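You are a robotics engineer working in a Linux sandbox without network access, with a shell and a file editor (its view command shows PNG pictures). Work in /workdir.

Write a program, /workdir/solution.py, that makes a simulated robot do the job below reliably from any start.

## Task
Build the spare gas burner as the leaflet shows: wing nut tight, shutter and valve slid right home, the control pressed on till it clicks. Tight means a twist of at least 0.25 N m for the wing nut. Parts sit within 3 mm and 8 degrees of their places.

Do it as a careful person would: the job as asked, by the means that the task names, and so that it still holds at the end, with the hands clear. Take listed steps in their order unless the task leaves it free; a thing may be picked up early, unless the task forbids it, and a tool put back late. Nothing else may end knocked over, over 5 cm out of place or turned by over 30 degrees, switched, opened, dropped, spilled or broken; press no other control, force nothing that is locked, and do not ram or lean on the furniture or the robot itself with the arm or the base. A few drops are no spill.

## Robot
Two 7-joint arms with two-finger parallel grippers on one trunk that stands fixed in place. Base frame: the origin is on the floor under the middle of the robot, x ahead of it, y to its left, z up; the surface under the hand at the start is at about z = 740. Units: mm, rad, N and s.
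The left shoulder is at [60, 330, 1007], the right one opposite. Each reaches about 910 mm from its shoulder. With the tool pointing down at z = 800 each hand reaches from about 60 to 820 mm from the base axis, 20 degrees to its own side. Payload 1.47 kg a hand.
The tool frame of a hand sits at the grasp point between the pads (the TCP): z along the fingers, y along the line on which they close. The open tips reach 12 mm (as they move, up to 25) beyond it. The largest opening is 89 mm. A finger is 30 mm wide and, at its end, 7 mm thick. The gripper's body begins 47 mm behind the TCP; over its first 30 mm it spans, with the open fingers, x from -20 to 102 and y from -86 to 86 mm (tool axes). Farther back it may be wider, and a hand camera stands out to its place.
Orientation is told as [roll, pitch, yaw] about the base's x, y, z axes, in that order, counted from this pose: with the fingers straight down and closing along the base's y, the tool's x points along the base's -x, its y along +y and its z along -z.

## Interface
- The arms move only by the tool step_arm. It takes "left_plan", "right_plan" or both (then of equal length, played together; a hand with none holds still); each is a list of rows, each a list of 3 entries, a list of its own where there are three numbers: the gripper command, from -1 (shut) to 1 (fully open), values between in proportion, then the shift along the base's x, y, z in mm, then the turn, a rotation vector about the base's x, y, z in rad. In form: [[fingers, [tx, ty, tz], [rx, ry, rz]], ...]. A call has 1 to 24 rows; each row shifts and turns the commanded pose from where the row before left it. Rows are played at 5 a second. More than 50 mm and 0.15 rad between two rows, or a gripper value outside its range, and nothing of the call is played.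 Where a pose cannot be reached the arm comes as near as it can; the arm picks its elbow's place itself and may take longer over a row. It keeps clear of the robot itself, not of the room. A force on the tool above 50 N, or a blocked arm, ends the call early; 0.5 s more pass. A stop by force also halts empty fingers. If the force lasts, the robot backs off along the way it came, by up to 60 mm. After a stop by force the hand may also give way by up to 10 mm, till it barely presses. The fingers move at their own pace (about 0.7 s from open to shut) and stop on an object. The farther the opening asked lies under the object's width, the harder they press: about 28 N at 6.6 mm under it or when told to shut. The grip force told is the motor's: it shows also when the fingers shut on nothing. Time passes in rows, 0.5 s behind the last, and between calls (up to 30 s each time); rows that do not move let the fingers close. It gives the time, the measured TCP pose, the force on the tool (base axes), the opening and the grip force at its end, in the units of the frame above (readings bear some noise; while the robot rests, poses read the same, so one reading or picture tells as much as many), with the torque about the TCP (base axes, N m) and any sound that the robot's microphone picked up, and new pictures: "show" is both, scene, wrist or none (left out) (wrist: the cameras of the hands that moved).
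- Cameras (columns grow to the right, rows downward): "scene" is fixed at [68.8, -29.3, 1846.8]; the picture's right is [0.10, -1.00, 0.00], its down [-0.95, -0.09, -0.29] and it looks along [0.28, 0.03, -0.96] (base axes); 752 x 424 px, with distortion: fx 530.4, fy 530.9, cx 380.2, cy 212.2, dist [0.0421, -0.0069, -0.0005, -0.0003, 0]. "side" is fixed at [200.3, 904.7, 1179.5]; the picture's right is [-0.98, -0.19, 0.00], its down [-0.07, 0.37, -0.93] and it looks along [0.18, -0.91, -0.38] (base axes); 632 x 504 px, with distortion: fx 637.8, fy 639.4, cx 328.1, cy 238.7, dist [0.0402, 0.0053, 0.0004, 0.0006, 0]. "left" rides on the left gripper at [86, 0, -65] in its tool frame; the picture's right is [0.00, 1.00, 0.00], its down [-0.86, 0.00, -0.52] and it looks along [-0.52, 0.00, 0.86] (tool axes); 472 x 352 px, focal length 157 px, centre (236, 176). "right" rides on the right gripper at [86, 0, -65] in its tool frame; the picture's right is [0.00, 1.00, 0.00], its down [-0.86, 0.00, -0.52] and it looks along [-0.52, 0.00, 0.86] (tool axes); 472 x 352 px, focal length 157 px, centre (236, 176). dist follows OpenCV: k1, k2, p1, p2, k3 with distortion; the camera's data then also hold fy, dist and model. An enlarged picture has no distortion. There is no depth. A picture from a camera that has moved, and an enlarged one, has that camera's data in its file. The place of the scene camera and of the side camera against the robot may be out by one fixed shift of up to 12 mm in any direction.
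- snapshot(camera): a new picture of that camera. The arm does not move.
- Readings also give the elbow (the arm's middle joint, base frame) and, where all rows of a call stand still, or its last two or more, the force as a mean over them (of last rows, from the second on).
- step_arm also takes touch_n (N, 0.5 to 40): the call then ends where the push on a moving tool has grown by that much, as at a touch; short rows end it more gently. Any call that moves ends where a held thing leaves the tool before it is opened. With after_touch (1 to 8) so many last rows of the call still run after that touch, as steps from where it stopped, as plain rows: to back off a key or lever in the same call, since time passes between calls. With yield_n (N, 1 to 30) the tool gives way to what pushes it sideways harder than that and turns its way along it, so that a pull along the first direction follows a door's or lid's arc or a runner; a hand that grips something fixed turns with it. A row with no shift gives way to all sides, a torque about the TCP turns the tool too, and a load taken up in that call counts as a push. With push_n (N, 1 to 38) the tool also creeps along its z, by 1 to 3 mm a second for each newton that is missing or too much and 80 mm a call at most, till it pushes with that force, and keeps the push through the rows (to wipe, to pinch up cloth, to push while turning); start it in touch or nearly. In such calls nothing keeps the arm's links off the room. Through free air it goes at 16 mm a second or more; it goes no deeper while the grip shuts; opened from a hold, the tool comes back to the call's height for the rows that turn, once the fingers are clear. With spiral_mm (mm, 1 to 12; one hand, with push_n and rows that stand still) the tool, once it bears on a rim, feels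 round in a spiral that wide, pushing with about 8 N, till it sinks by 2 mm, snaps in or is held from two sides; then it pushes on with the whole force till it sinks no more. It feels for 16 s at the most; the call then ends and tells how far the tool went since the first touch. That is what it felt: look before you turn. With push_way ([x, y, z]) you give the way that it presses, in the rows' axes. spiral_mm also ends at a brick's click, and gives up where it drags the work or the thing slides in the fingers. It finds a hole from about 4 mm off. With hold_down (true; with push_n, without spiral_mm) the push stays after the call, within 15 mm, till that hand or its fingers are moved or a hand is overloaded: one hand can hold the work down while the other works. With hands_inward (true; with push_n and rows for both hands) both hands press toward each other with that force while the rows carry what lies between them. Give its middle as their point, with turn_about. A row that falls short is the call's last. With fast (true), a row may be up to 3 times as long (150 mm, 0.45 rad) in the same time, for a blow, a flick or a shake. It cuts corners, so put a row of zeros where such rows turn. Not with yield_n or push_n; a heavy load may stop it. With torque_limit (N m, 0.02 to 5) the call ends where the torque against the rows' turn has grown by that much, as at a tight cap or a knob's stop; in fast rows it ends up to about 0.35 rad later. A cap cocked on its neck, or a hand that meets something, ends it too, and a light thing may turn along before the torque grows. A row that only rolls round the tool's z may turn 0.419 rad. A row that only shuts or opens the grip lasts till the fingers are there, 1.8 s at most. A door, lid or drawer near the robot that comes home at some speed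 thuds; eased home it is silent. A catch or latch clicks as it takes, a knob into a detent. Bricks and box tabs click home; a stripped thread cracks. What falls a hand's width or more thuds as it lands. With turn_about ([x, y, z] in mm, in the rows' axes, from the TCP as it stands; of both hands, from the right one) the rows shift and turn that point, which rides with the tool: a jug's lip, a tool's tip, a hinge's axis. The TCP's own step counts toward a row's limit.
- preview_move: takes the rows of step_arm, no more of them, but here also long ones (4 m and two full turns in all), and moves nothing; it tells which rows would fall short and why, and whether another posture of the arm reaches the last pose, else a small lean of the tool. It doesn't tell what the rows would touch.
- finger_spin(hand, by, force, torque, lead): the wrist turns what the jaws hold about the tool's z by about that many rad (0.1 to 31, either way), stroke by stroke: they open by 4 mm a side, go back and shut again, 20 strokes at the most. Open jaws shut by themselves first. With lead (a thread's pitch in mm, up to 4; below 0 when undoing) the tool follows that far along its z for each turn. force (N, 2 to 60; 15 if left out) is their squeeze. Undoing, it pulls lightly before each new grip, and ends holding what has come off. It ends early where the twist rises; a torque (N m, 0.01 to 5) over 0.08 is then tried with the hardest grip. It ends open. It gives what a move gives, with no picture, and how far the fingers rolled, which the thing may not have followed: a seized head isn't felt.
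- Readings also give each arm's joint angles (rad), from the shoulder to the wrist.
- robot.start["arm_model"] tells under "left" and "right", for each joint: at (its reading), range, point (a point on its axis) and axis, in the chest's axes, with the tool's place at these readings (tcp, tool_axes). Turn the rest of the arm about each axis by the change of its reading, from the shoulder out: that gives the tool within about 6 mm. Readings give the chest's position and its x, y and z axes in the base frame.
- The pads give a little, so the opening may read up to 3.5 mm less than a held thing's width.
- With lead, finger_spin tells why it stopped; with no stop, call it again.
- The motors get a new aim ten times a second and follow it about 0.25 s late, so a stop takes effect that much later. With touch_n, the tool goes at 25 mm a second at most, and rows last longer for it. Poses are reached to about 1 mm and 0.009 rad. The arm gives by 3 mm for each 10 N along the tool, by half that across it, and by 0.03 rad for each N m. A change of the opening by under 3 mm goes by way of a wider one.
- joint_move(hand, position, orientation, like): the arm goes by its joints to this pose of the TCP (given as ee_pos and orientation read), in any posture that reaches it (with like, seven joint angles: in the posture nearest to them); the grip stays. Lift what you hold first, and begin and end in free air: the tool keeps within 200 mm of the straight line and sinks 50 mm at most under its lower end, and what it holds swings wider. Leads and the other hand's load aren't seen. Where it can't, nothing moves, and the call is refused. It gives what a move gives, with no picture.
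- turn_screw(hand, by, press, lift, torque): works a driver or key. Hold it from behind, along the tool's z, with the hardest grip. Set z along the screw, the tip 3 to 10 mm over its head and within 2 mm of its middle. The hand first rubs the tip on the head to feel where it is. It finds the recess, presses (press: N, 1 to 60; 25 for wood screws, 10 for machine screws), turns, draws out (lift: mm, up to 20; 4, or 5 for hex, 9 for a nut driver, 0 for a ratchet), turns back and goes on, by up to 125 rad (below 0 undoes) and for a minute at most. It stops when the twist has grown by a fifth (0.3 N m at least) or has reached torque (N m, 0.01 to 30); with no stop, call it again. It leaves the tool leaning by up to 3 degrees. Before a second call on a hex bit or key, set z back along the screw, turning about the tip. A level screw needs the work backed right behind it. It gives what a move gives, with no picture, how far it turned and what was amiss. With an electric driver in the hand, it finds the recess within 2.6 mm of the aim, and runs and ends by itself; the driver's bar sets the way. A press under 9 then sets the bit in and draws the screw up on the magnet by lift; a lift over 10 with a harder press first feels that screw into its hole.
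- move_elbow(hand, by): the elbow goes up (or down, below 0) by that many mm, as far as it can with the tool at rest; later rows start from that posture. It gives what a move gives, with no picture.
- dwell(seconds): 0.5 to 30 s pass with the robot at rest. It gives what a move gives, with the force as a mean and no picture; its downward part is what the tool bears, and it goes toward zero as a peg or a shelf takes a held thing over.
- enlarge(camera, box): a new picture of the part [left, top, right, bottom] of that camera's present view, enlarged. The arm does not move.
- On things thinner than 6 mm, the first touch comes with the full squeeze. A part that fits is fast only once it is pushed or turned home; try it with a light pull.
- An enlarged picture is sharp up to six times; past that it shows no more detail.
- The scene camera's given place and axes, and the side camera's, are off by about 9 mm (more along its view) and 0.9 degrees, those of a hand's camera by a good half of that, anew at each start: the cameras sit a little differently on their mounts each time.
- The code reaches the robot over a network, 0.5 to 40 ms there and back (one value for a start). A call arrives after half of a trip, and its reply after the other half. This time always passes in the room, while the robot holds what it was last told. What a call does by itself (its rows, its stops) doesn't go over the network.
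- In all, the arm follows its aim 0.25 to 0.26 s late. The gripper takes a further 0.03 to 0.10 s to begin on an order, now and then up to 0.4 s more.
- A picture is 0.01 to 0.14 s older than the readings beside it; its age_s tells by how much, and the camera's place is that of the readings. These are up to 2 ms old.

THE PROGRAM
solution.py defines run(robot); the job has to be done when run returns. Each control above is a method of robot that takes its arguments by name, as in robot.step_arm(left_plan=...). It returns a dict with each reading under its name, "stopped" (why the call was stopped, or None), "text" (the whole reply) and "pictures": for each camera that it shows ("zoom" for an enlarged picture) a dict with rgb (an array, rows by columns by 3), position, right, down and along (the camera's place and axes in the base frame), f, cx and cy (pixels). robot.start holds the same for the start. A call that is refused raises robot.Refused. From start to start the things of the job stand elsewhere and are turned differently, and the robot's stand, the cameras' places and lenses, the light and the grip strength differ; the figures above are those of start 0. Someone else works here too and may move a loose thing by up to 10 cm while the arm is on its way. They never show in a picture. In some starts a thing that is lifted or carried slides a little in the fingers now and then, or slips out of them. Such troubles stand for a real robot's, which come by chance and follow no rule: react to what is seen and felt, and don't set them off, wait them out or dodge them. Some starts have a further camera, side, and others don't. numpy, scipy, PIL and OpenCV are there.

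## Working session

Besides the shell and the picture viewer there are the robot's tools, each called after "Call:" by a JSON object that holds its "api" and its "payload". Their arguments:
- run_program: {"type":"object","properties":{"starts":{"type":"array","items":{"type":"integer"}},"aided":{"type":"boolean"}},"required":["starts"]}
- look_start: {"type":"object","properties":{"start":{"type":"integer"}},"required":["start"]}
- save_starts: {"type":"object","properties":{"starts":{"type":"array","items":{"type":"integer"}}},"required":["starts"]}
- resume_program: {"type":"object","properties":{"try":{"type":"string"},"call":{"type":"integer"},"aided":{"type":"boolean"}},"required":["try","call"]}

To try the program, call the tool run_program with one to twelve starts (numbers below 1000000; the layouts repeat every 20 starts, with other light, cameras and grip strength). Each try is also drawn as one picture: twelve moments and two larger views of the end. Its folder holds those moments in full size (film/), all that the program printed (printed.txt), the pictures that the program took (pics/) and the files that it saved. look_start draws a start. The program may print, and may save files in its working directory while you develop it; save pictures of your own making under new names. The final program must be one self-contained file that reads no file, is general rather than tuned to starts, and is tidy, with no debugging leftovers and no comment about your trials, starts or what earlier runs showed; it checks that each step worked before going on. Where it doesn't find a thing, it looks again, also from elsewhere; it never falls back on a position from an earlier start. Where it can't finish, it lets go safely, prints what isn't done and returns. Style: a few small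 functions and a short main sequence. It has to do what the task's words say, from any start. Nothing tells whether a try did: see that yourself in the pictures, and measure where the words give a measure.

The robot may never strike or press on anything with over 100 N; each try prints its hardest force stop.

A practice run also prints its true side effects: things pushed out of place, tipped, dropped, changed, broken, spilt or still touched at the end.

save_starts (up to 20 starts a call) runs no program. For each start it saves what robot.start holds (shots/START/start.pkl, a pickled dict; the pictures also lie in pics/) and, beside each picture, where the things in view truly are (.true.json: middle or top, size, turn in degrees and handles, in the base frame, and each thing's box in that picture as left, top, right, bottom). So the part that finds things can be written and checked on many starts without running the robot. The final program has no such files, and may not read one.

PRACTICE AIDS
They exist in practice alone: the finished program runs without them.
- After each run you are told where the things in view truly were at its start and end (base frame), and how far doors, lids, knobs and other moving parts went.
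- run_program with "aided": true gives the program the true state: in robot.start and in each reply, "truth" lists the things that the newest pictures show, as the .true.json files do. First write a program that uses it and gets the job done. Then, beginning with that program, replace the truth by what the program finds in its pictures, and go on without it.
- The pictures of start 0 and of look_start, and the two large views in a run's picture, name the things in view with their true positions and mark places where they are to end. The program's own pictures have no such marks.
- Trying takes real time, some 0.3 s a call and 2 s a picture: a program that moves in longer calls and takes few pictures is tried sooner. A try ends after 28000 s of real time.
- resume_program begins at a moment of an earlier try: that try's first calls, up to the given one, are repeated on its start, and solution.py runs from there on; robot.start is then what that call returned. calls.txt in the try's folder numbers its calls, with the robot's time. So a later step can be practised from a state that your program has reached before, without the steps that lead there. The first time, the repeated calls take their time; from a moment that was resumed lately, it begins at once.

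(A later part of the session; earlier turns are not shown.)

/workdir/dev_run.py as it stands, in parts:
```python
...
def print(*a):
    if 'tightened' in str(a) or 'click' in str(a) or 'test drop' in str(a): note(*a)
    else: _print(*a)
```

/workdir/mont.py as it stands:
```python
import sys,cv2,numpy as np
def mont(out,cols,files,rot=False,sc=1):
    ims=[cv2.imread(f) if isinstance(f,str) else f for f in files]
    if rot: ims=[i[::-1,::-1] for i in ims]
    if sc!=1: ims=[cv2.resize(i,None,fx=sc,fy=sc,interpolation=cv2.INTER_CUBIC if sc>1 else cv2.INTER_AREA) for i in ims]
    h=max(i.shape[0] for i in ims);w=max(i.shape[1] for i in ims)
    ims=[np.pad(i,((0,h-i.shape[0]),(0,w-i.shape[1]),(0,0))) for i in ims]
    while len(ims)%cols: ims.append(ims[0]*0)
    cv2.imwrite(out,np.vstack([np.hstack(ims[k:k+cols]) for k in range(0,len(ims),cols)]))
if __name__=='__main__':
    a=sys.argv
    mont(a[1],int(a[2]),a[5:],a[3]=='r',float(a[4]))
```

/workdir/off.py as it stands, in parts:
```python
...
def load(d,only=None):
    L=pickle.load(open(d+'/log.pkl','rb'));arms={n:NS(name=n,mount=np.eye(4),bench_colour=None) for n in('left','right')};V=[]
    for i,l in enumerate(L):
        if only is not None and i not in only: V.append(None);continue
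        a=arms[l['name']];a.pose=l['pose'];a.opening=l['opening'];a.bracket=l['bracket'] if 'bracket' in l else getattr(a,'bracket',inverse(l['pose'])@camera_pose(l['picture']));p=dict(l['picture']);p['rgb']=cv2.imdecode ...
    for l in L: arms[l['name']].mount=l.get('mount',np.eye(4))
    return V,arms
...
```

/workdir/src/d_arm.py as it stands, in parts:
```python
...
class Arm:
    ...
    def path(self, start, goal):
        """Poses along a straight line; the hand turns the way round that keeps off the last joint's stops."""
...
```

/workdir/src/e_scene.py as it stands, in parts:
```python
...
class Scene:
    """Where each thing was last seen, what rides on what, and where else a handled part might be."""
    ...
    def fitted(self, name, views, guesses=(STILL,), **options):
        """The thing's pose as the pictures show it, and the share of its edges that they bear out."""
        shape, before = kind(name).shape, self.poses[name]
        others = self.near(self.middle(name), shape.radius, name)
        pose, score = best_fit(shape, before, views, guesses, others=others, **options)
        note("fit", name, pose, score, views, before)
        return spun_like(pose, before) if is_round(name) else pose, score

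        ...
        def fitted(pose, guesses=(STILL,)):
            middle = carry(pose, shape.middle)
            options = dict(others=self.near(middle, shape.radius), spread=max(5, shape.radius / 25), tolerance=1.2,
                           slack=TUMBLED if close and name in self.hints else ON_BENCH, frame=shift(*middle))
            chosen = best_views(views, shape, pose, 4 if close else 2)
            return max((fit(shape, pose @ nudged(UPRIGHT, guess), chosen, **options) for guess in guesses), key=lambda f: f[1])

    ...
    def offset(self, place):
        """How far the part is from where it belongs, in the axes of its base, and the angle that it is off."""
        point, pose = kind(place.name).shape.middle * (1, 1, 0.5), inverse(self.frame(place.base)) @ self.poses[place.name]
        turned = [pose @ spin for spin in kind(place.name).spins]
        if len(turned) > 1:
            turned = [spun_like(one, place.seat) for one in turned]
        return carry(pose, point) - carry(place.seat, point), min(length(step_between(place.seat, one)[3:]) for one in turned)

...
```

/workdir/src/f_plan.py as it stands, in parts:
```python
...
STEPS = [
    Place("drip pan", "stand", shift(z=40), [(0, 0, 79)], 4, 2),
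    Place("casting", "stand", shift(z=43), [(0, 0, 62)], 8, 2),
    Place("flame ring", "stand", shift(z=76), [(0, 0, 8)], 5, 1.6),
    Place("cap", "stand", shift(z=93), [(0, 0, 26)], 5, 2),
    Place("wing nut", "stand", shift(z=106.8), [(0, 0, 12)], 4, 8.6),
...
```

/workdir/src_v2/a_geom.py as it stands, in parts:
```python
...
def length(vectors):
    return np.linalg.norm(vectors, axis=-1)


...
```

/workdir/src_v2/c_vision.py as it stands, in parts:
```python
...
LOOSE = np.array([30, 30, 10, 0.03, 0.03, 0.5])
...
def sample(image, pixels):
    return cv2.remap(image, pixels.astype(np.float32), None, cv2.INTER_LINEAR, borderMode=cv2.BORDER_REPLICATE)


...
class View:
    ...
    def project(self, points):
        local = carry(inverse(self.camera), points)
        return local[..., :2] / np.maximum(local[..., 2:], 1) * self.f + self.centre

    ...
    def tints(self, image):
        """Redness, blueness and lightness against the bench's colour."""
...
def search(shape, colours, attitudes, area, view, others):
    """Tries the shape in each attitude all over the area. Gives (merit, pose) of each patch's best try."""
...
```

```bash
cd /workdir && cat off.py ed.py n.sh st.py sv.py t_g.py; ls; nproc
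```

```text
import os
os.environ['OMP_NUM_THREADS']=os.environ['OPENBLAS_NUM_THREADS']='1'
import glob,pickle,json,sys,time
from types import SimpleNamespace as NS
from mont import mont
for f in sorted(glob.glob('/workdir/src/*.py')): exec(open(f).read())
np.set_printoptions(legacy='1.25',suppress=True,linewidth=170,precision=3)
def load(d,only=None):
    L=pickle.load(open(d+'/log.pkl','rb'));arms={n:NS(name=n,mount=np.eye(4),bench_colour=None) for n in('left','right')};V=[]
    for i,l in enumerate(L):
        if only is not None and i not in only: V.append(None);continue
        a=arms[l['name']];a.pose=l['pose'];a.opening=l['opening'];a.bracket=l['bracket'] if 'bracket' in l else getattr(a,'bracket',inverse(l['pose'])@camera_pose(l['picture']));p=dict(l['picture']);p['rgb']=cv2.imdecode(p['rgb'],1);v=View(p,a);v.rgb=p['rgb'];v.no=i;V.append(v)
    for l in L: arms[l['name']].mount=l.get('mount',np.eye(4))
    return V,arms
def draw(v,things,im=None):
    im=v.rgb[:,:,::-1].copy() if im is None else im
    for sh,pose in things:
        i=sh.visible_edges(carry(inverse(pose),v.camera[:3,3]))[0]
        for q in v.project(carry(pose,sh.points[i])): cv2.circle(im,tuple((np.clip(q,-999,9999)*16).astype(int)),10,(0,255,0),-1,cv2.LINE_AA,4)
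    return im
def truth(n):
    T={}
    for f in glob.glob(f'/workdir/shots/{n%20}/pics/*.true.json'):
        for t in json.load(open(f))['things']: T[t['name']]=t
    out={}
    for k,nm,dx,dy in[('stand','burner stand',-51,0),('drip pan',)*2+(0,0),('casting','burner casting',-48.4,0),('flame ring',)*2+(0,0),('cap','burner cap',0,0),('wing nut',)*2+(0,0),('wind shield',)*2+(0,0),('shutter on rest','shutter rest',0,0),('valve','gas valve',0,0),('control','gas control',0,0),('full holder','support holder',20,-90)]:
        if nm in T: t=T[nm];out[k]=shift(*t['centre'][:2],740)@turn(z=np.radians(t['yaw']+dy))@shift(dx)
    return out
def note(*a): pass
def sub(f,a,b):
    f='/workdir/'+f;s=open(f).read();assert s.count(a)==1,(f,a,s.count(a));open(f,'w').write(s.replace(a,b))
def between(f,a,z,b):
    f='/workdir/'+f;s=open(f).read();i=s.index(a);j=s.index(z,i) if z else len(s);open(f,'w').write(s[:i]+b+s[j:])
# n.sh run from to
grep -v "      err\|stop: stopped in row.*\(as much as was asked\|amount asked\)\|fit stand\|unsettled" runs/$1/notes.txt | awk "/$2/{f=1} f; /$3/{if(f)exit}" | cut -d' ' -f1,3- | sed 's/  */ /g' | cut -c1-${4:-130}
import glob,sys,re,collections
P=collections.defaultdict(list);S=[]
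for d in sorted(glob.glob(f'runs/{sys.argv[1]}*')):
    n=[];L=open(d+'/notes.txt').readlines()
    for i,l in enumerate(L):
        w=l.split()
        if len(w)<3: continue
        if w[2]=='after': v=[float(x) for x in re.findall(r'-?\d+\.\d',l.split('after')[1])];n.append('%.0f'%(v[0]**2+v[1]**2+v[2]**2)**.5)
        if w[2]=='seated': P[l.split('seated ')[1].split(' [')[0]].append('/'.join(n[:-1]) or '.');n=[]
        if w[2]=='fit' and ('carried' in L[i-1] or ' grip ' in L[i-1]):
            v=[float(x) for x in re.findall(r'-?\d+\.\d+',l.split('moved')[1])];sc=float(re.search(r'\] (\d\.\d\d)',l)[1])
            if max(map(abs,v))>4 or sc<.55: S.append(d.split('start')[1]+' '+L[i-1].split()[2]+' '+re.sub(r' \[\S+ \S+ \S+\] moved','',l.split('fit ')[1].strip()))
for k,v in P.items(): print(k,*v)
print(*S,sep='\n')
# usage: sv.py run cols scale view...
from off import *
d='runs/'+sys.argv[1];cols=int(sys.argv[2]);sc=float(sys.argv[3]);ids=[int(a) for a in sys.argv[4:]]
V,_=load(d,[abs(i) for i in ids]);N=pickle.load(open(d+'/notes.pkl','rb'));ims=[]
for i in ids:
    v=V[abs(i)];th={n[0]:n[1] for n in N if i in n[3]}
    im=draw(v,[(kind(k).shape,p) for k,p in th.items()]);cv2.putText(im,str(i),(5,20),0,.6,(255,0,0),2);ims.append(im)
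mont('/tmp/m.png',cols,ims,False,sc)
# replay in-hand regards after pushes
from off import *
import off,re
for run in sys.argv[1:]:
    d='runs/'+run;L=open(d+'/notes.txt').readlines();N={n[3][0]:n for n in pickle.load(open(d+'/notes.pkl','rb'))[::-1] if len(n[3])==1}
    ids=[int(re.search(r'\[(\d+)\]',l)[1]) for i,l in enumerate(L) if ' after ' in L[i-1] and ' fit ' in l][:int(os.environ.get('N',30))]
    V,_=load(d,ids);St=pickle.load(open(d+'/states.pkl','rb'))
    for i in ids:
        name,pose,score,_,old=N[i];v=V[i];k=[s.name for s in STEPS].index(name)
        F=Fitter.__new__(Fitter);F.scene=Scene();F.scene.poses=pickle.loads(St[k][1])[1];out=[];off.note=lambda *a:out.append(a)
        way=np.array([0,0,-1.]) if name not in('valve','shutter') else -F.scene.poses['stand'][:3,0]
        h=F.regard(NS(pose=v.tool,look=lambda p:v),name,inverse(v.tool)@old,way);m=step_between(old,v.tool@h)
        print(name[-7:],i,*['%.2f'%o[3] for o in out],*([m[:3].round(1),np.degrees(m[3:]).round()] if apart(old,v.tool@h)>.7 else []),end=' | ')
    print()
b.sh
base0.py
dev_log.py
dev_run.py
dev_run_main.py
dev_truth.py
dump.py
e1.py
ed.py
fg.py
he.py
he0.pkl
he1.pkl
he2.pkl
mont.py
n.sh
o1.txt
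o2.txt
off.py
pics
pm.py
pm2.py
pm3.py
refine.py
rf.py
runs
shots
solution.py
src
src_v1
src_v2
st.py
start0
sv.py
t_a.py
t_b.py
t_c.py
t_d.py
t_e.py
t_f.py
t_g.py
t_search.py
tri.py
v.py
2
```

```bash
cd /workdir && grep -h -B3 "SETBACK.*sit right" runs/021_*/notes.txt runs/022_*/notes.txt | grep -v "fit stand" | cut -c1-170 | head -60; grep -c "sit right" runs/021_*/notes.txt runs/022_*/notes.txt
```

```text
624 780.0   fit pot support 1 [107, 109] 0.74 [564.6 -48.1 781.7] moved [1.5 0.9 -0.1 | -1.1 -1.0 0.6]
624 780.0 seated pot support 1 [-3.7 3.3 -0.9] 3.17
624 780.0 SETBACK pot support 1 it does not seem to sit right
--
672 845.1   fit pot support 2 [118, 120] 0.77 [582.8 101.9 781.9] moved [-0.5 -0.0 -0.2 | 1.1 -1.1 -0.3]
672 845.1 seated pot support 2 [4.0 3.2 -0.6] 3.20
672 845.1 SETBACK pot support 2 it does not seem to sit right
--
723 906.2   fit pot support 3 [129, 131] 0.77 [427.7 127.6 781.8] moved [0.9 0.6 -0.3 | 0.7 -0.6 -0.4]
723 906.2 seated pot support 3 [-3.5 4.2 -0.4] 3.37
723 906.2 SETBACK pot support 3 it does not seem to sit right
--
806 1013.3   fit pot support 4 [145, 147] 0.77 [407.7 -36.6 782.3] moved [2.6 -3.7 0.1 | -2.6 0.2 1.2]
806 1013.3 seated pot support 4 [4.1 3.4 -0.5] 4.03
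806 1013.3 SETBACK pot support 4 it does not seem to sit right
--
986 1292.4   fit pot support 1 [165, 167] 0.81 [585.3 18.0 781.6] moved [0.1 -0.5 -0.4 | -2.3 -0.7 0.7]
986 1292.4 seated pot support 1 [-3.2 3.2 -1.0] 3.24
986 1292.4 SETBACK pot support 1 it does not seem to sit right
--
1039 1360.5   fit pot support 2 [176, 178] 0.78 [578.6 169.6 781.8] moved [3.9 -3.9 0.1 | -1.4 -3.2 0.4]
1039 1360.5 seated pot support 2 [3.8 3.3 -0.8] 3.48
1039 1360.5 SETBACK pot support 2 it does not seem to sit right
--
1115 1456.3   fit pot support 4 [194, 196] 0.81 [428.1 4.8 781.5] moved [-0.8 -0.0 -0.4 | -0.8 2.8 0.8]
1115 1456.3 seated pot support 4 [3.9 3.9 -1.1] 3.46
1115 1456.3 SETBACK pot support 4 it does not seem to sit right
--
763 914.6   fit pot support 1 [125, 127] 0.74 [626.3 -95.3 782.2] moved [0.1 0.2 0.4 | -1.8 -1.0 0.4]
763 914.6 seated pot support 1 [-3.8 3.2 -0.4] 3.21
763 914.6 SETBACK pot support 1 it does not seem to sit right
--
817 983.6   fit pot support 1 [136, 138] 0.80 [625.6 -95.5 781.6] moved [-0.1 0.3 0.4 | -0.2 -1.6 -0.2]
817 983.6 seated pot support 1 [-4.1 2.6 -0.8] 3.65
817 983.6 SETBACK pot support 1 it does not seem to sit right
--
892 1074.0   fit pot support 2 [150, 152] 0.82 [629.8 55.1 781.8] moved [0.4 -0.4 0.2 | 0.2 -1.7 0.0]
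892 1074.0 seated pot support 2 [4.0 2.9 -0.7] 3.62
892 1074.0 SETBACK pot support 2 it does not seem to sit right
--
569 733.5   fit pot support 1 [104, 106] 0.76 [565.9 32.6 781.4] moved [3.0 2.9 -0.2 | 0.6 -3.5 -0.1]
569 733.5 seated pot support 1 [-3.1 3.2 -1.3] 3.15
569 733.5 SETBACK pot support 1 it does not seem to sit right
--
620 799.6   fit pot support 2 [115, 117] 0.78 [584.3 183.7 781.5] moved [0.9 0.8 0.2 | 1.6 -1.6 -1.0]
620 799.6 seated pot support 2 [4.2 3.1 -1.0] 3.32
620 799.6 SETBACK pot support 2 it does not seem to sit right
--
697 893.2   fit pot support 4 [133, 135] 0.78 [409.0 45.9 781.9] moved [3.6 -4.4 -0.3 | -4.4 -1.4 0.1]
697 893.2 seated pot support 4 [3.6 3.8 -0.8] 3.51
697 893.2 SETBACK pot support 4 it does not seem to sit right
--
585 774.0   fit pot support 2 [111, 113] 0.77 [638.5 105.4 781.8] moved [0.3 0.7 0.2 | 2.1 -0.6 -0.3]
585 774.0 seated pot support 2 [3.9 3.2 -0.7] 3.60
585 774.0 SETBACK pot support 2 it does not seem to sit right
--
579 739.4   fit pot support 1 [99, 101] 0.86 [556.9 -16.0 781.9] moved [2.8 4.2 -0.0 | 1.3 -3.0 -0.5]
579 739.4 seated pot support 1 [-3.1 3.0 -0.7] 3.02
579 739.4 SETBACK pot support 1 it does not seem to sit right
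--
runs/021_start111/notes.txt:4
runs/021_start114/notes.txt:3
runs/021_start115/notes.txt:3
runs/021_start120/notes.txt:3
runs/021_start123/notes.txt:1
runs/021_start125/notes.txt:2
runs/021_start127/notes.txt:1
runs/021_start130/notes.txt:2
runs/021_start133/notes.txt:1
runs/021_start136/notes.txt:4
runs/021_start137/notes.txt:2
runs/021_start138/notes.txt:2
runs/022_start141/notes.txt:1
runs/022_start143/notes.txt:2
runs/022_start145/notes.txt:3
runs/022_start148/notes.txt:3
runs/022_start149/notes.txt:1
runs/022_start152/notes.txt:2
runs/022_start156/notes.txt:3
runs/022_start157/notes.txt:2
```

```bash
cd /workdir && sh n.sh 021_start111 "plan pot support 1" "plan pot support 2" 150; python sv.py 021_start111 2 1.6 107 109 106 108
```

```text
588 plan pot support 1 left 5 0.03 0.12 0.00 stand
596 fit pot support 1 [103] 0.91 [380.6 287.2 748.0] moved [0.5 -0.7 -0.0 | 0.0 0.0 0.2]
607 grip 63.80 [-0.7 0.6 0.2] [-0.346, -0.195, 0.445, 2.615, 0.138, 0.738, -1.283] -1.18
611 carried 63.80 [-0.1 -0.1 -1.6] [0.126, 0.592, 0.684, 1.492, -0.391, 1.196, 1.531] 1.30
612 fit pot support 1 [104] 0.88 [561.9 -50.5 824.6] moved [-0.2 -0.4 0.7 | -0.4 0.3 0.1]
618 after [0.5 0.4 0.1 | 0.1 0.3 0.1] [-0.3 -0.2 1.1] True
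619 fit pot support 1 [106] 0.87 [563.1 -49.1 781.8] moved [2.2 2.6 -0.2 | 1.9 -1.7 -0.7]
624 fit pot support 1 [107, 109] 0.74 [564.6 -48.1 781.7] moved [1.5 0.9 -0.1 | -1.1 -1.0 0.6]
624 seated pot support 1 [-3.7 3.3 -0.9] 3.17
624 SETBACK pot support 1 it does not seem to sit right
641 locate pot support 1 0.70 0.78 [545.1 -29.9 826.6] [0.0 0.0 1.0] 110
641 seated pot support 1 [-0.2 0.4 -1.6] 1.57
641 plan pot support 2 left 0 0.26 0.00 0.00 stand
```

View /tmp/m.png

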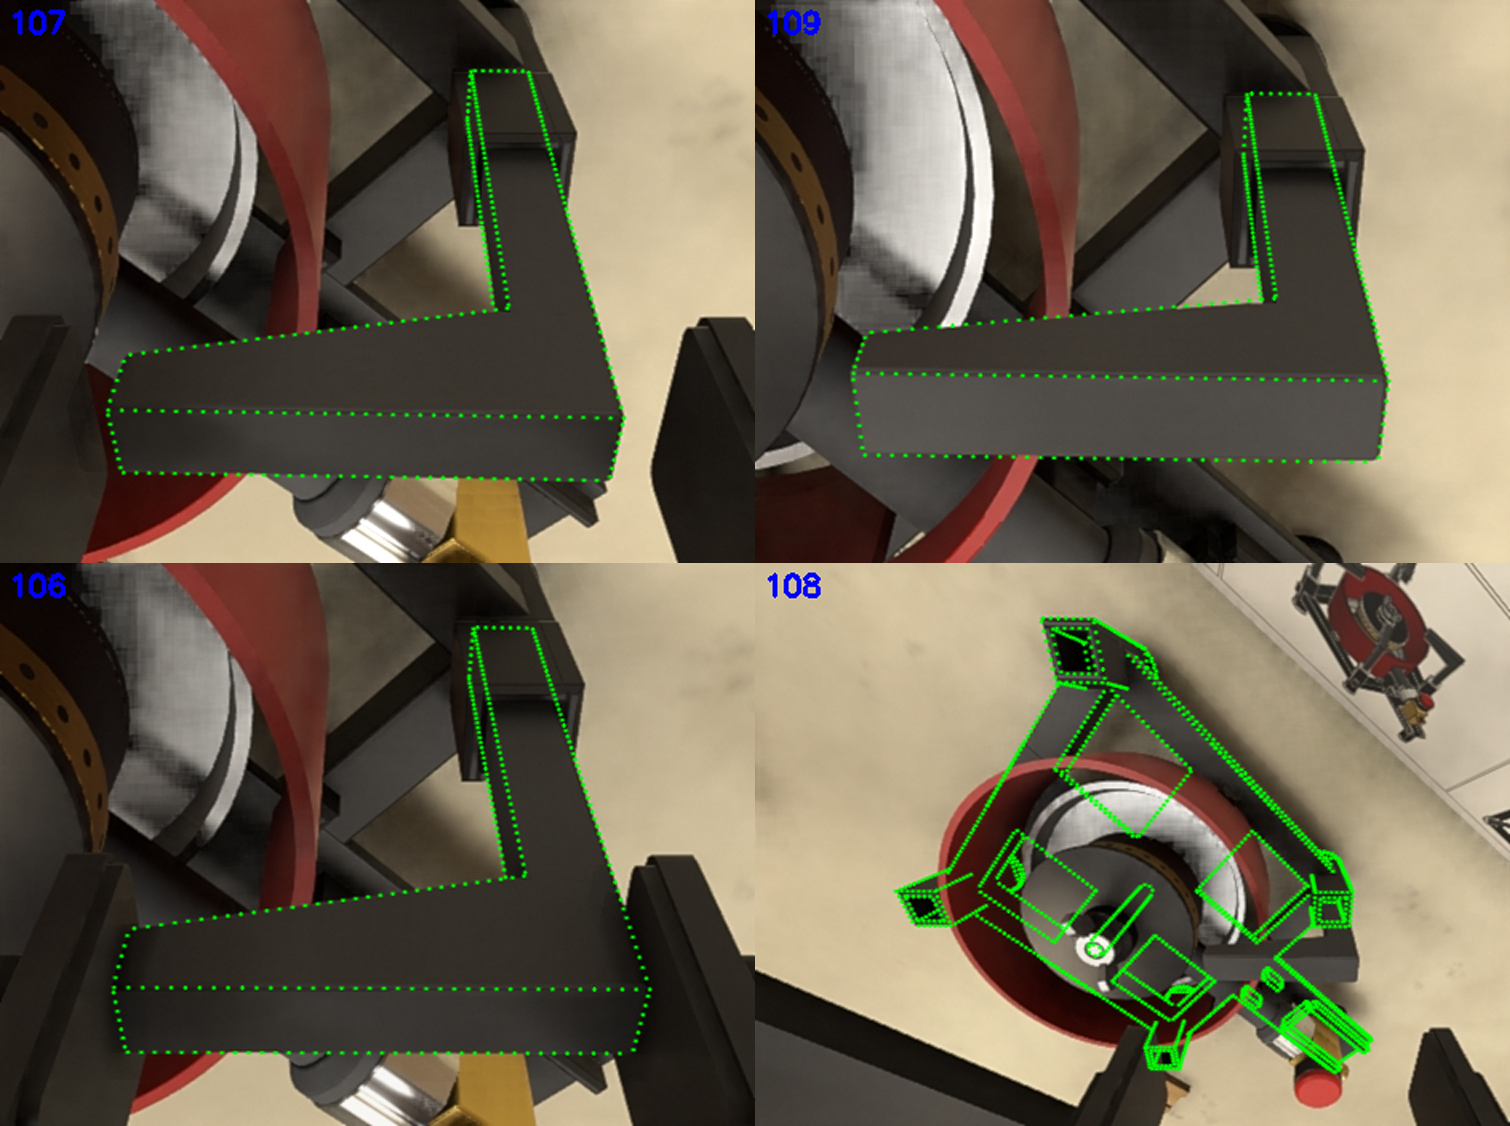

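```bash
cd /workdir && cat > t_h.py <<'E'
# replay release fits
from off import *
import re
for run in sys.argv[1:]:
    d='runs/'+run;N=[n for n in pickle.load(open(d+'/notes.pkl','rb')) if len(n[3])==2 and n[3][1]-n[3][0]==2 and n[0] in [s.name for s in STEPS] and n[3][0]>14]
    V,_=load(d,[i for n in N for i in n[3]]);St=pickle.load(open(d+'/states.pkl','rb'));A=pickle.load(open(d+'/notes.pkl','rb'))
    for name,pose,score,ids,old in N:
        k=[s.name for s in STEPS].index(name);sc=Scene();sc.poses=pickle.loads(St[k][1])[1]
        st=[n for n in A if n[0]=='stand' and n[3]==[ids[0]+1]]
        if not st or not re.search(os.environ.get('P','.'),name): continue
        sc.poses['stand']=st[0][1];out=[]
        for opt in (dict(slack=LOOSE),dict(slack=LOOSE,spread=.8),dict(slack=np.array([.05,.05,3,.03,.03,.5]))):
            sc.poses[name]=old;p,s=sc.fitted(name,[V[i] for i in ids],**opt);sc.poses[name]=p;a,ang=sc.offset(STEPS[k])
            out.append('%.2f %4.1f %3.1f%s'%(s,length(a),np.degrees(ang),'*' if length(a)>3 else ' '))
        print(run[-3:],name[-7:].rjust(7),' | '.join(out))
E
P=supp python t_h.py 022_start141 022_start143 022_start145 022_start148 022_start149 022_start152 022_start156 022_start157;  P='^[^p]' python t_h.py 022_start141 022_start156
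```

```text
141 pport 1 0.68  3.7 4.6* | 0.80  0.3 2.2  | 0.81  0.6 1.7 
141 pport 2 0.88  1.3 1.9  | 0.87  1.3 2.0  | 0.89  1.5 1.6 
141 pport 4 0.89  2.8 2.8  | 0.89  2.9 2.8  | 0.89  0.8 1.7 
143 pport 1 0.92  1.6 2.8  | 0.92  1.6 2.8  | 0.93  1.2 2.0 
143 pport 2 0.80  4.1 3.5* | 0.83  4.0 3.4* | 0.92  1.8 1.9 
143 pport 3 0.77  3.2 3.8* | 0.60  0.7 8.9  | 0.86  1.0 3.4 
143 pport 4 0.92  0.8 2.6  | 0.82  3.9 3.2* | 0.91  0.7 2.2 
145 pport 1 0.90  1.0 2.6  | 0.90  1.0 2.6  | 0.90  0.9 2.1 
145 pport 2 0.76  4.0 3.4* | 0.91  0.9 2.5  | 0.90  1.2 1.8 
145 pport 4 0.71  3.9 4.2* | 0.79  3.9 4.4* | 0.83  1.2 1.6 
148 pport 2 0.79  3.7 3.6* | 0.79  3.7 3.6* | 0.91  0.9 1.6 
148 pport 3 0.70  3.0 3.9* | 0.76  0.9 2.8  | 0.77  0.8 3.0 
148 pport 4 0.72  4.2 3.4* | 0.91  0.8 2.7  | 0.88  1.2 1.3 
149 pport 2 0.75  3.7 3.6* | 0.77  3.7 3.6* | 0.87  0.7 2.1 
149 pport 3 0.76  1.0 3.2  | 0.75  1.0 3.1  | 0.76  1.2 3.3 
149 pport 4 0.91  1.2 2.6  | 0.90  1.2 2.6  | 0.88  1.2 1.7 
152 pport 1 0.91  1.0 2.4  | 0.90  1.0 2.4  | 0.92  1.0 2.2 
152 pport 2 0.75  4.3 3.5* | 0.76  4.3 3.5* | 0.85  1.4 1.7 
152 pport 4 0.70  4.3 3.6* | 0.82  0.7 2.3  | 0.82  0.8 1.7 
156 pport 1 0.91  1.2 2.4  | 0.90  1.2 2.5  | 0.89  1.0 2.0 
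156 pport 2 0.79  4.3 3.7* | 0.83  3.6 3.4* | 0.88  1.4 1.6 
156 pport 3 0.72  3.2 3.6* | 0.82  1.3 3.2  | 0.82  1.1 3.4 
156 pport 4 0.69  4.4 3.5* | 0.87  1.1 2.2  | 0.85  1.4 1.6 
157 pport 1 0.91  0.8 2.6  | 0.92  0.8 2.6  | 0.92  0.7 2.1 
157 pport 2 0.74  4.3 3.5* | 0.87  0.7 2.7  | 0.86  1.0 1.8 
157 pport 3 0.59  4.5 4.2* | 0.40  2.7 3.9  | 0.75  1.1 2.7 
157 pport 4 0.90  1.0 2.6  | 0.87  2.9 2.8  | 0.86  0.8 1.9 
141 rip pan 0.92  0.8 0.1  | 0.92  0.8 0.1  | 0.92  0.7 0.1 
141 casting 0.72  1.2 0.3  | 0.72  1.1 0.3  | 0.73  1.0 0.4 
141 me ring 0.97  0.8 0.2  | 0.96  0.8 0.2  | 0.96  0.7 0.2 
141     cap 0.77  0.6 0.9  | 0.77  0.6 0.9  | 0.76  0.6 1.0 
141 ing nut 0.84  0.5 0.3  | 0.85  0.5 0.2  | 0.84  0.5 0.3 
141  shield 0.89  0.7 0.1  | 0.89  0.7 0.1  | 0.88  0.8 0.1 
141 shutter 0.91  0.5 0.5  | 0.91  0.5 0.5  | 0.90  0.3 1.9 
141   valve 0.83  1.3 0.9  | 0.83  1.3 1.1  | 0.84  1.2 0.6 
141 control 0.93  0.9 1.1  | 0.94  0.7 0.9  | 0.87  0.9 0.8 
156 rip pan 0.96  1.1 0.1  | 0.95  1.1 0.1  | 0.95  1.2 0.3 
156 casting 0.75  0.8 0.2  | 0.75  0.8 0.2  | 0.71  0.3 0.9 
156 me ring 0.96  1.0 0.1  | 0.97  1.0 0.1  | 0.97  1.0 0.3 
156     cap 0.84  0.7 1.1  | 0.84  0.7 1.1  | 0.85  0.7 1.1 
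156 ing nut 0.85  0.5 0.4  | 0.85  0.6 0.1  | 0.84  0.8 1.6 
156  shield 0.85  0.9 0.2  | 0.85  0.9 0.2  | 0.86  0.8 0.2 
156 shutter 0.84  0.8 1.6  | 0.85  0.8 1.6  | 0.80  0.3 1.8 
156   valve 0.82  1.5 0.3  | 0.83  1.4 0.1  | 0.81  0.9 0.7 
156 control 0.91  0.8 0.5  | 0.92  0.8 0.4  | 0.91  1.8 1.6 
```

```bash
cd /workdir && grep -A4 "TESTDROP control" runs/022_*/notes.txt | grep "TESTDROP\|locate control" | sed 's/runs.022_start//; s/.notes.txt//' | cut -c1-170; grep "FAILED" runs/022_*/notes.txt | cut -c1-150
```

```text
141:722 986.5 TESTDROP control [548.3 -190.7 865.2] [([532.0, -202.0, 749.0], -21.0, 0)]
143:1551 1911.0 TESTDROP control [442.9 -179.4 821.6] [([378.0, -201.0, 749.0], -109.0, 0)]
145:1401 1752.8 TESTDROP control [364.7 -174.3 835.5] [([304.0, -219.0, 749.0], -101.0, 0)]
148:856 1150.8 TESTDROP control [373.9 -188.9 823.8] [([313.0, -235.0, 749.0], -14.0, 0)]
148-875 1176.7 locate control 0.95 0.91 [313.1 -235.2 750.0] [-0.0 -0.0 1.0] 148
149:1158 1394.8 TESTDROP control [442.1 -101.0 886.9] [([474.0, -145.0, 749.0], -149.0, 180)]
152:850 1045.8 TESTDROP control [351.4 -303.3 817.9] [([306.0, -362.0, 749.0], -64.0, 0)]
152-868 1069.6 locate control 0.88 0.91 [306.2 -361.9 746.2] [0.0 -0.0 -1.0] 130
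156:717 949.0 TESTDROP control [471.8 -61.7 868.9] [([511.0, -92.0, 749.0], -5.0, 180)]
157:1317 1642.4 TESTDROP control [466.9 -249.2 825.9] [([437.0, -309.0, 749.0], 16.0, 0)]
157-1336 1667.1 locate control 0.76 0.90 [436.7 -309.6 746.1] [0.1 -0.1 -1.0] 203
runs/022_start141/notes.txt:1782 2256.9 FAILED the pot support 3 could not be put in
runs/022_start143/notes.txt:898 1156.7 FAILED the wing nut could not be put in
runs/022_start143/notes.txt:1457 1779.6 FAILED the shutter could not be put in
runs/022_start145/notes.txt:522 728.5 FAILED it slipped out of the fingers
runs/022_start145/notes.txt:1308 1617.8 FAILED the shutter could not be put in
runs/022_start145/notes.txt:2089 2640.0 FAILED the left arm did not get where it was sent
runs/022_start148/notes.txt:649 840.4 FAILED the wing nut could not be put in
runs/022_start148/notes.txt:1543 1931.3 FAILED the pot support 1 could not be put in
runs/022_start149/notes.txt:847 979.7 FAILED the wing nut could not be put in
runs/022_start149/notes.txt:1842 2192.7 FAILED the pot support 1 is not to be seen
runs/022_start152/notes.txt:671 818.8 FAILED the shutter is not to be seen
runs/022_start152/notes.txt:2464 2946.1 FAILED the pot support 3 could not be put in
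runs/022_start157/notes.txt:708 881.4 FAILED the right hand met something
runs/022_start157/notes.txt:2103 2505.8 FAILED the control could not be put in
```

```bash
cd /workdir && grep "locate control" runs/022_*/notes.txt | sed 's/runs.022_start//; s/.notes.txt//' | awk '$NF>6' | cut -c1-170
cat > /tmp/a.py <<'E'
import sys;sys.path.insert(0,'/workdir')
from off import *
import re
ims=[]
for d in sorted(glob.glob('/workdir/runs/022_*')):
    for l in [l for l in open(d+'/notes.txt') if 'locate control' in l and int(l.split()[-1])>6][:1]:
        i=int(l.split()[-1]);m=np.array([float(x) for x in re.search(r'\[(.*?)\]',l)[1].split()])
        V,_=load(d,range(i,i+4));r=[]
        for v in V[i:i+4]:
            p=v.project(np.array([[[*m[:2],758]]]));x,y=p[0,0].astype(int)
            t=v.tints(sample(v.image,p));r.append(np.ravel(t).round(2))
            ims.append(cv2.resize(cv2.getRectSubPix(v.rgb[:,:,::-1].copy(),(70,70),(int(x),int(y))),None,fx=2.4,fy=2.4))
        print(d[-3:],*r)
mont('/tmp/m.png',8,ims,False,1)
E
python /tmp/a.py
```

```text
141:740 1009.3 locate control 0.96 0.77 [532.0 -202.2 749.4] [0.0 0.0 1.0] 120
143:1569 1934.5 locate control 0.96 0.92 [377.9 -201.4 750.3] [-0.0 -0.0 1.0] 247
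145:1419 1776.8 locate control 0.89 0.93 [303.8 -219.0 746.6] [0.0 -0.0 -1.0] 223
145:1554 1947.9 locate control 0.88 0.94 [481.8 -254.2 749.5] [-0.0 0.0 -1.0] 244
145:1718 2143.6 locate control 0.94 0.84 [461.8 -220.5 751.1] [-0.0 -0.0 1.0] 265
145:1784 2236.0 locate control 0.70 0.81 [481.1 -95.6 836.1] [0.1 -0.0 1.0] 276
148:875 1176.7 locate control 0.95 0.91 [313.1 -235.2 750.0] [-0.0 -0.0 1.0] 148
149:1177 1419.7 locate control 0.85 0.83 [475.1 -144.3 748.4] [-0.2 -0.0 -1.0] 187
149:1199 1465.5 locate control 0.89 0.91 [474.6 -144.4 749.9] [-0.0 0.0 -1.0] 192
152:868 1069.6 locate control 0.88 0.91 [306.2 -361.9 746.2] [0.0 -0.0 -1.0] 130
152:990 1219.0 locate control 0.81 0.92 [319.8 3.1 748.5] [0.0 -0.1 -1.0] 151
152:1056 1316.4 locate control 0.88 0.85 [492.9 -298.8 748.4] [-0.1 -0.0 -1.0] 161
156:735 972.1 locate control 0.86 0.87 [511.7 -92.5 748.8] [-0.1 -0.0 -1.0] 114
157:1336 1667.1 locate control 0.76 0.90 [436.7 -309.6 746.1] [0.1 -0.1 -1.0] 203
157:1619 1940.0 locate control 0.47 0.49 [566.4 -83.2 685.1] [-0.1 0.5 -0.8] 246
157:1636 1962.9 locate control 0.70 0.58 [551.0 -83.9 851.4] [-0.0 -0.0 1.0] 250
157:1759 2085.9 locate control 0.70 0.54 [551.7 -85.7 851.5] [-0.0 -0.0 1.0] 266
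157:1797 2147.1 locate control 0.70 0.56 [551.2 -86.3 851.6] [-0.0 -0.0 1.0] 271
157:1840 2210.1 locate control 0.70 0.56 [551.8 -85.5 851.2] [0.0 -0.0 1.0] 276
157:1934 2298.3 locate control 0.70 0.55 [551.3 -85.3 851.3] [-0.0 0.0 1.0] 287
157:1974 2359.6 locate control 0.70 0.60 [551.5 -85.3 851.6] [-0.0 -0.1 1.0] 292
157:2005 2401.8 locate control 0.70 0.54 [552.3 -86.0 851.2] [-0.0 0.0 1.0] 297
157:2103 2505.8 locate control 0.70 0.51 [553.2 -85.6 851.6] [0.0 -0.0 1.0] 308
141 [ 0.86  0.11 -0.9 ] [ 0.82  0.1  -0.87] [ 0.76  0.11 -0.76] [ 0.96  0.1  -1.01]
143 [ 0.68  0.14 -0.69] [ 0.72  0.12 -0.82] [ 0.9   0.11 -1.08] [ 0.67  0.15 -0.71]
145 [ 0.75  0.11 -0.77] [ 0.66  0.11 -0.75] [ 0.78  0.12 -0.9 ] [ 0.7   0.13 -0.74]
148 [ 0.76  0.13 -0.79] [ 0.7   0.12 -0.78] [ 0.86  0.11 -1.01] [ 0.69  0.14 -0.74]
149 [ 0.25  0.03 -2.18] [ 0.3   0.   -2.25] [ 0.47  0.09 -1.57] [ 0.2   0.   -2.09]
152 [ 0.77  0.12 -0.86] [ 0.78  0.13 -1.  ] [ 0.72  0.12 -0.91] [ 0.83  0.12 -0.97]
156 [ 0.43  0.04 -1.89] [ 0.31 -0.   -2.05] [ 0.43  0.11 -1.19] [ 0.23 -0.01 -2.19]
157 [ 0.75  0.12 -0.78] [ 0.65  0.1  -0.75] [ 0.79  0.13 -0.94] [ 0.87  0.12 -0.95]
```

View /tmp/m.png

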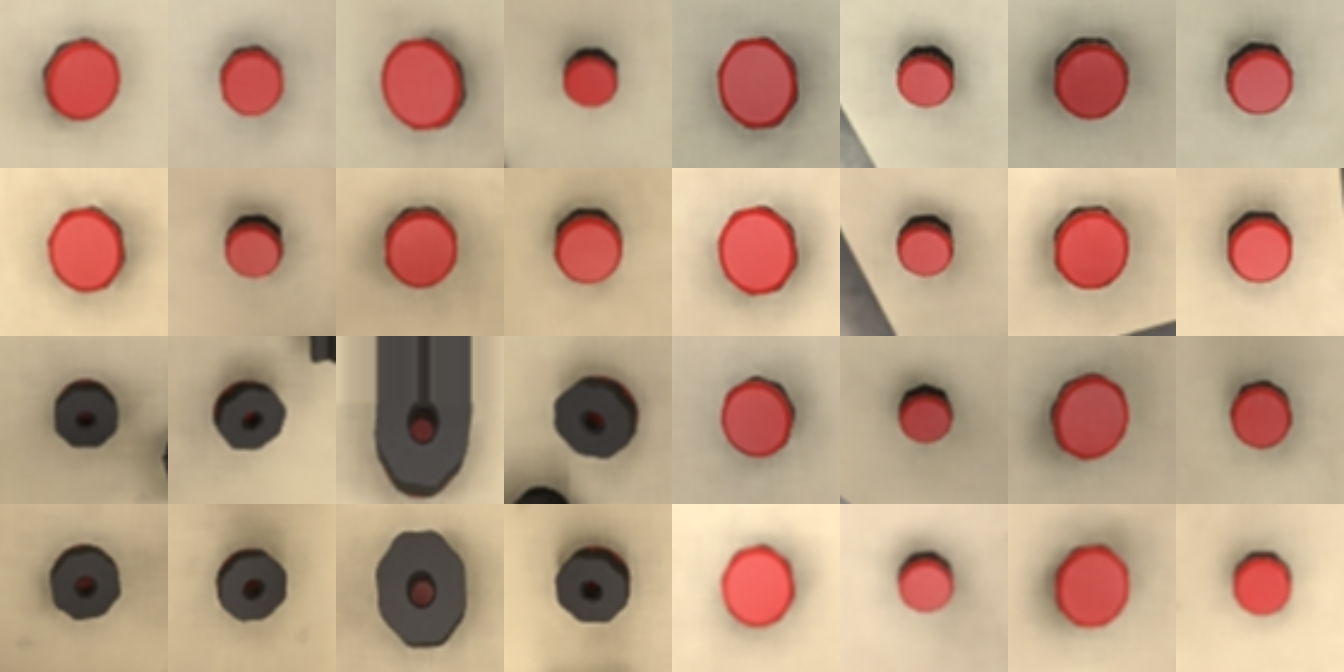

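```bash
cd /workdir && grep -B12 "FAILED it slipped\|FAILED the left arm" runs/022_start145/notes.txt | grep -v "      err" | cut -c1-190; echo; grep -B14 "FAILED the right hand" runs/022_start157/notes.txt | grep -v "      err"| cut -c1-190
```

```text
496 685.2   fit wing nut [84] 0.85 [471.3 -148.1 752.9] moved [0.3 0.1 0.0 | 0.0 -0.0 0.4]
497 687.5    stop: stopped in row 2 (right hand): the force on the tool changed by as much as was asked; the commanded pose now l
497 687.5 SETBACK wing nut the right hand met something
513 706.8   fit valve [86, 87] 0.58 [354.7 -203.6 740.0] moved [0.2 0.2 -0.0 | 0.0 0.0 0.4]
513 706.8 locate wing nut 0.70 0.53 [473.4 -141.4 747.6] [0.0 -0.8 -0.6] 85
513 706.8 plan wing nut left 0 60.00 0.56 0.00 stand
513 706.8 plan wing nut right 3 26.90 4.84 14.53 None
518 725.2   fit wing nut [89] 0.83 [471.0 -148.4 753.4] moved [-0.1 -0.2 -0.0 | 0.0 -0.0 -0.5]
519 727.5    stop: stopped in row 2 (right hand): the force on the tool changed by as much as was asked; the commanded pose now l
519 727.5 SETBACK wing nut the right hand met something
520 728.5    stop: stopped in row 2 (right hand): the held thing left the tool; the commanded pose is now the measured one
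522 728.5 DROP at [481.2, -125.9, 820.6] 51.60  [('wing nut', [473.0, -142.0, 747.0], 126)]
522 728.5 FAILED it slipped out of the fingers
--
2058 2590.3       unsettled [0.2 -1.1 -0.8 | 0.2 0.0 -0.3]
2059 2591.9 grip 64.10 [-0.2 0.3 0.7] [0.225, -0.59, -0.243, 2.93, -0.164, 0.822, -1.082] -1.22
2064 2598.4 TESTDROP pot support 3 [346.9 244.0 957.8] [([302.0, 227.0, 751.0], 20.0, 90)]
2064 2598.4 TROUBLE test drop
2064 2598.4 pot support 3: test drop
2064 2598.4 SETBACK pot support 3 test drop
2082 2628.9   fit holder [330, 332, 331] 0.61 [285.7 293.0 740.0] moved [-5.9 -1.3 -0.0 | 0.0 0.0 -4.0]
2082 2628.9 locate pot support 3 0.55 0.35 [188.4 259.2 747.2] [-0.5 0.9 -0.1] 329
2082 2628.9 plan pot support 3 left 0 60.00 0.11 0.00 stand
2082 2628.9 plan pot support 3 left 0 60.00 0.11 0.00 stand
2082 2628.9 SETBACK pot support 3 no hand can take it as it lies
2089 2640.0 SHORT [-54.5 -17.3 -1.0 | 0.1 -0.1 -81.5] 172.75 4.16 [0.574, -1.415, -0.08, 2.995, -0.077, 1.56, 2.138]
2089 2640.0 FAILED the left arm did not get where it was sent

702 854.1   fit stand [112, 115, 111, 114] 0.72 [536.2 62.5 740.0] moved [-0.2 0.2 0.0 | -0.0 0.0 0.1]
702 854.1   fit leaflet [112, 115, 111, 114, 110] 0.78 [724.9 38.6 740.6] moved [0.5 -2.0 0.0 | 0.0 -0.0 0.0]
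702 854.1   fit wind shield [111, 110, 112] 0.61 [574.0 298.3 740.0] moved [0.2 0.5 0.0 | 0.0 -0.0 -0.4]
702 854.1   fit holder [111, 110, 112] 0.63 [344.2 325.8 740.0] moved [1.3 0.6 0.0 | -0.0 0.0 -0.1]
702 854.1   fit shutter rest [115, 114] 0.64 [396.8 -133.9 740.0] moved [0.9 0.4 0.0 | 0.0 0.0 0.0]
702 854.1   fit valve [114, 115] 0.54 [511.2 -201.4 740.0] moved [1.1 -0.6 0.0 | 0.0 -0.0 0.1]
702 854.1   fit control [114, 113] 0.75 [416.3 -348.2 740.0] moved [0.7 -0.7 0.0 | -0.0 0.0 -2.2]
702 854.1   fit wing nut [114, 115] 0.28 [570.0 -177.4 750.3] moved [-1.1 1.2 -0.0 | -0.0 0.0 6.5]
702 854.1 locate wing nut 0.70 0.34 [223.4 -327.6 747.2] [-0.0 0.8 -0.6] 110
702 854.1 plan wing nut right 2 1.56 60.00 0.00 stand
702 854.1 plan wing nut right 2 1.56 1.96 16.04 None
706 876.2   fit wing nut [116] 0.26 [216.2 -331.3 752.9] moved [0.1 -4.4 -0.0 | 0.0 0.0 4.8]
706 876.2 SETBACK wing nut it is not where it was seen before
708 881.4    stop: stopped in row 15 (right hand): the arm was blocked (arm near the robot's body); the commanded pose is now the
708 881.4 FAILED the right hand met something
```

```bash
cd /workdir && cat > /tmp/a.py <<'E'
import glob,re,collections
R=collections.defaultdict(list)
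for d in sorted(glob.glob('/workdir/runs/02[12]_*')):
    L=[l for l in open(d+'/notes.txt') if '   err' not in l]
    for i,l in enumerate(L):
        m=re.search(r'locate ([a-z ]+?)( \d)? (\d\.\d\d) (\d\.\d\d) \[(.*?)\] \[(.*?)\] (\d+)',l)
        if not m or int(m[7])<7: continue
        out='?'
        for k in L[i+1:]:
            if ' fit '+m[1] in k: out=re.search(r'\] (\d\.\d\d)',k)[1][1:];break
            if 'no hand' in k: out='nh';break
            if 'seated' in k: out='s';break
            if 'locate '+m[1] in k: out='L';break
        R[m[1]].append((m[4][1:],out))
for k,v in R.items(): print(k,*[a+'>'+b for a,b in sorted(v) if b!='s' or a<'.6'])
E
python /tmp/a.py; grep -h "TESTDROP pot\|TESTDROP wing\|TESTDROP shut" runs/022_*/notes.txt | cut -d' ' -f3- | cut -c1-170
```

```text
pot support .26>L .27>L .27>L .28>L .29>L .29>L .30>L .30>L .31>.88 .31>L .31>L .31>L .33>.30 .33>.84 .33>L .33>L .33>L .34>.15 .34>L .35>.34 .35>.49 .35>nh .35>nh .36>L .36>nh .36>nh .37>.35 .37>L .38>.34 .39>.00 .39>.35 .39>.39 .39>.91 .40>.22 .40>.39 .41>.22 .41>L .42>L .42>nh .44>nh .45>.91 .45>nh .46>nh .47>nh .49>.37 .50>nh .51>.19 .51>.26 .51>.50 .51>L .51>nh .51>nh .52>.35 .52>.59 .52>nh .53>.54 .55>.00 .55>.49 .55>.51 .56>L .56>L .58>.90 .59>nh .62>nh .64>.48 .67>nh .70>nh .73>.88 .74>.83 .75>.97 .76>.94 .77>.92 .77>.93 .78>.91 .79>.91 .79>.92 .80>.80 .80>.84 .80>.91 .80>.95 .81>.83 .81>.91 .81>.93 .81>.93 .81>.94 .83>.85 .86>.92
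valve .48>.69 .51>.45 .52>.46 .52>.69 .52>.74 .52>.82 .53>.79 .53>L .55>.77 .56>.76 .62>.84 .63>.81 .64>.82 .67>.84 .69>.84
control .37>nh .49>nh .51>.54 .54>.60 .54>.68 .55>.69 .56>.60 .56>.69 .58>.60 .60>.62 .76>.89 .77>.98 .81>.66 .83>.69 .83>.84 .84>.88 .85>.88 .87>.80 .90>.88 .91>.89 .91>.94 .91>.94 .92>.84 .92>.97 .93>.96 .94>.81
wind shield .83>.87
drip pan .89>.90
casting .84>.74
wing nut .00>L .18>s .20>L .31>L .31>L .32>L .32>L .34>.26 .37>L .38>nh .40>L .41>.26 .41>.29 .41>.65 .41>nh .42>.80 .42>nh .42>nh .43>.48 .43>L .43>nh .43>nh .43>nh .44>.14 .44>.33 .44>.68 .44>.68 .44>.73 .45>.38 .45>.41 .45>.60 .45>.79 .45>s .46>.75 .47>.28 .47>.43 .47>.55 .47>.85 .47>.89 .47>nh .48>.39 .48>.80 .48>nh .49>nh .49>nh .50>.42 .50>nh .50>nh .50>s .51>.42 .51>.44 .51>nh .51>nh .51>s .52>.39 .52>.49 .52>.83 .52>.84 .52>.85 .52>nh .52>nh .53>.44 .53>.45 .53>.46 .53>.83 .53>nh .53>nh .53>nh .53>nh .55>.82 .56>.74 .57>.85
shutter .00>.69 .00>L .00>s .15>.62 .16>.62 .19>.61 .24>.66 .27>.65 .27>.82 .30>.82 .32>.55 .32>.68 .33>.61 .36>.00 .36>.24 .36>.59 .36>.63 .36>nh .37>.63 .37>nh .38>L .38>nh .38>s .40>.64 .42>nh .42>s .43>nh .43>nh .44>.55 .44>.61 .44>L .45>nh .46>.24 .46>.57 .46>.69 .47>nh .49>.79 .49>.82 .49>nh .53>L .53>nh .54>L .54>s .57>.72 .57>nh .57>nh .58>nh .58>nh .59>.64 .59>.79 .60>.72 .60>nh .61>.79 .61>nh .62>.84 .62>nh .64>nh .65>.63 .65>.84 .79>.90 .96>.04 .96>.67 .96>L .96>nh
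shutter rest .77>nh
cap .80>.76
TESTDROP wing nut [657.6 -252.8 830.5] [([665.0, -305.0, 749.0], -152.0, 0)]
TESTDROP shutter [552.5 -140.5 875.3] [([478.0, -66.0, 750.0], 145.0, 180)]
TESTDROP pot support 1 [561.8 116.6 958.8] [([601.0, 179.0, 746.0], 142.0, 90)]
TESTDROP pot support 3 [521.2 174.3 958.3] [([569.0, 222.0, 746.0], -171.0, 90)]
TESTDROP wing nut [513.4 -105.4 867.0] [([462.0, -154.0, 747.0], -142.0, 126)]
TESTDROP shutter [445.9 -81.7 866.0] [([243.0, 109.0, 39.0], 137.0, 49)]
TESTDROP pot support 1 [499.3 144.7 958.1] [([540.0, 180.0, 746.0], -173.0, 90)]
TESTDROP pot support 3 [450.6 259.0 957.8] [([412.0, 264.0, 746.0], 3.0, 90)]
TESTDROP wing nut [468.5 -136.1 870.3] [([473.0, -142.0, 747.0], 162.0, 125)]
TESTDROP shutter [422.8 -102.0 880.3] [([446.0, -57.0, 759.0], 3.0, 51)]
TESTDROP pot support 1 [436.4 130.6 970.2] [([611.0, 230.0, 746.0], 108.0, 90)]
TESTDROP pot support 3 [346.9 244.0 957.8] [([302.0, 227.0, 751.0], 20.0, 90)]
TESTDROP wing nut [522.8 -35.0 873.8] [([424.0, -56.0, 748.0], 3.0, 90)]
TESTDROP shutter [490.6 -41.5 882.9] [([410.0, -113.0, 750.0], -118.0, 180)]
TESTDROP pot support 1 [417.7 274.8 957.7] [([429.0, 224.0, 746.0], 78.0, 90)]
TESTDROP pot support 3 [436.9 292.7 958.0] [([423.0, 354.0, 753.0], -172.0, 98), ([618.0, 20.0, 768.0], 128.0, 90)]
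TESTDROP wing nut [416.1 -56.7 856.6] [([413.0, -103.0, 748.0], -109.0, 90)]
TESTDROP shutter [387.9 -1.1 884.6] [([380.0, -88.0, 757.0], -106.0, 90)]
TESTDROP pot support 1 [445.8 180.9 954.2] [([403.0, 241.0, 747.0], -129.0, 57)]
TESTDROP pot support 3 [369.0 266.7 956.7] [([512.0, 381.0, 746.0], -56.0, 90), ([442.0, 211.0, 747.0], -133.0, 57)]
TESTDROP wing nut [462.0 -128.0 874.5] [([423.0, -192.0, 749.0], 75.0, 0)]
TESTDROP shutter [490.6 -159.7 881.8] [([411.0, -686.0, 757.0], -108.0, 90)]
TESTDROP pot support 1 [434.0 31.0 957.0] [([406.0, 69.0, 768.0], -134.0, 55)]
TESTDROP pot support 3 [373.4 139.4 955.9] [([363.0, 195.0, 751.0], 170.0, 62)]
TESTDROP wing nut [433.3 15.5 859.1] [([392.0, -46.0, 749.0], -133.0, 0)]
TESTDROP shutter [445.3 -23.0 866.0] [([375.0, -49.0, 757.0], -171.0, 90)]
TESTDROP pot support 1 [410.5 276.6 959.0] [([432.0, 336.0, 746.0], -112.0, 90)]
TESTDROP pot support 3 [393.7 343.4 958.6] [([373.0, 378.0, 754.0], -130.0, 100)]
TESTDROP wing nut [552.4 -46.8 887.2] [([561.0, -182.0, 748.0], -76.0, 90)]
TESTDROP shutter [503.1 -93.7 881.4] [([476.0, -51.0, 757.0], 24.0, 90)]
TESTDROP pot support 1 [516.3 113.1 973.0] [([482.0, 228.0, 746.0], -100.0, 90)]
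TESTDROP pot support 3 [413.0 250.1 957.3] [([460.0, 224.0, 746.0], 143.0, 90)]
```

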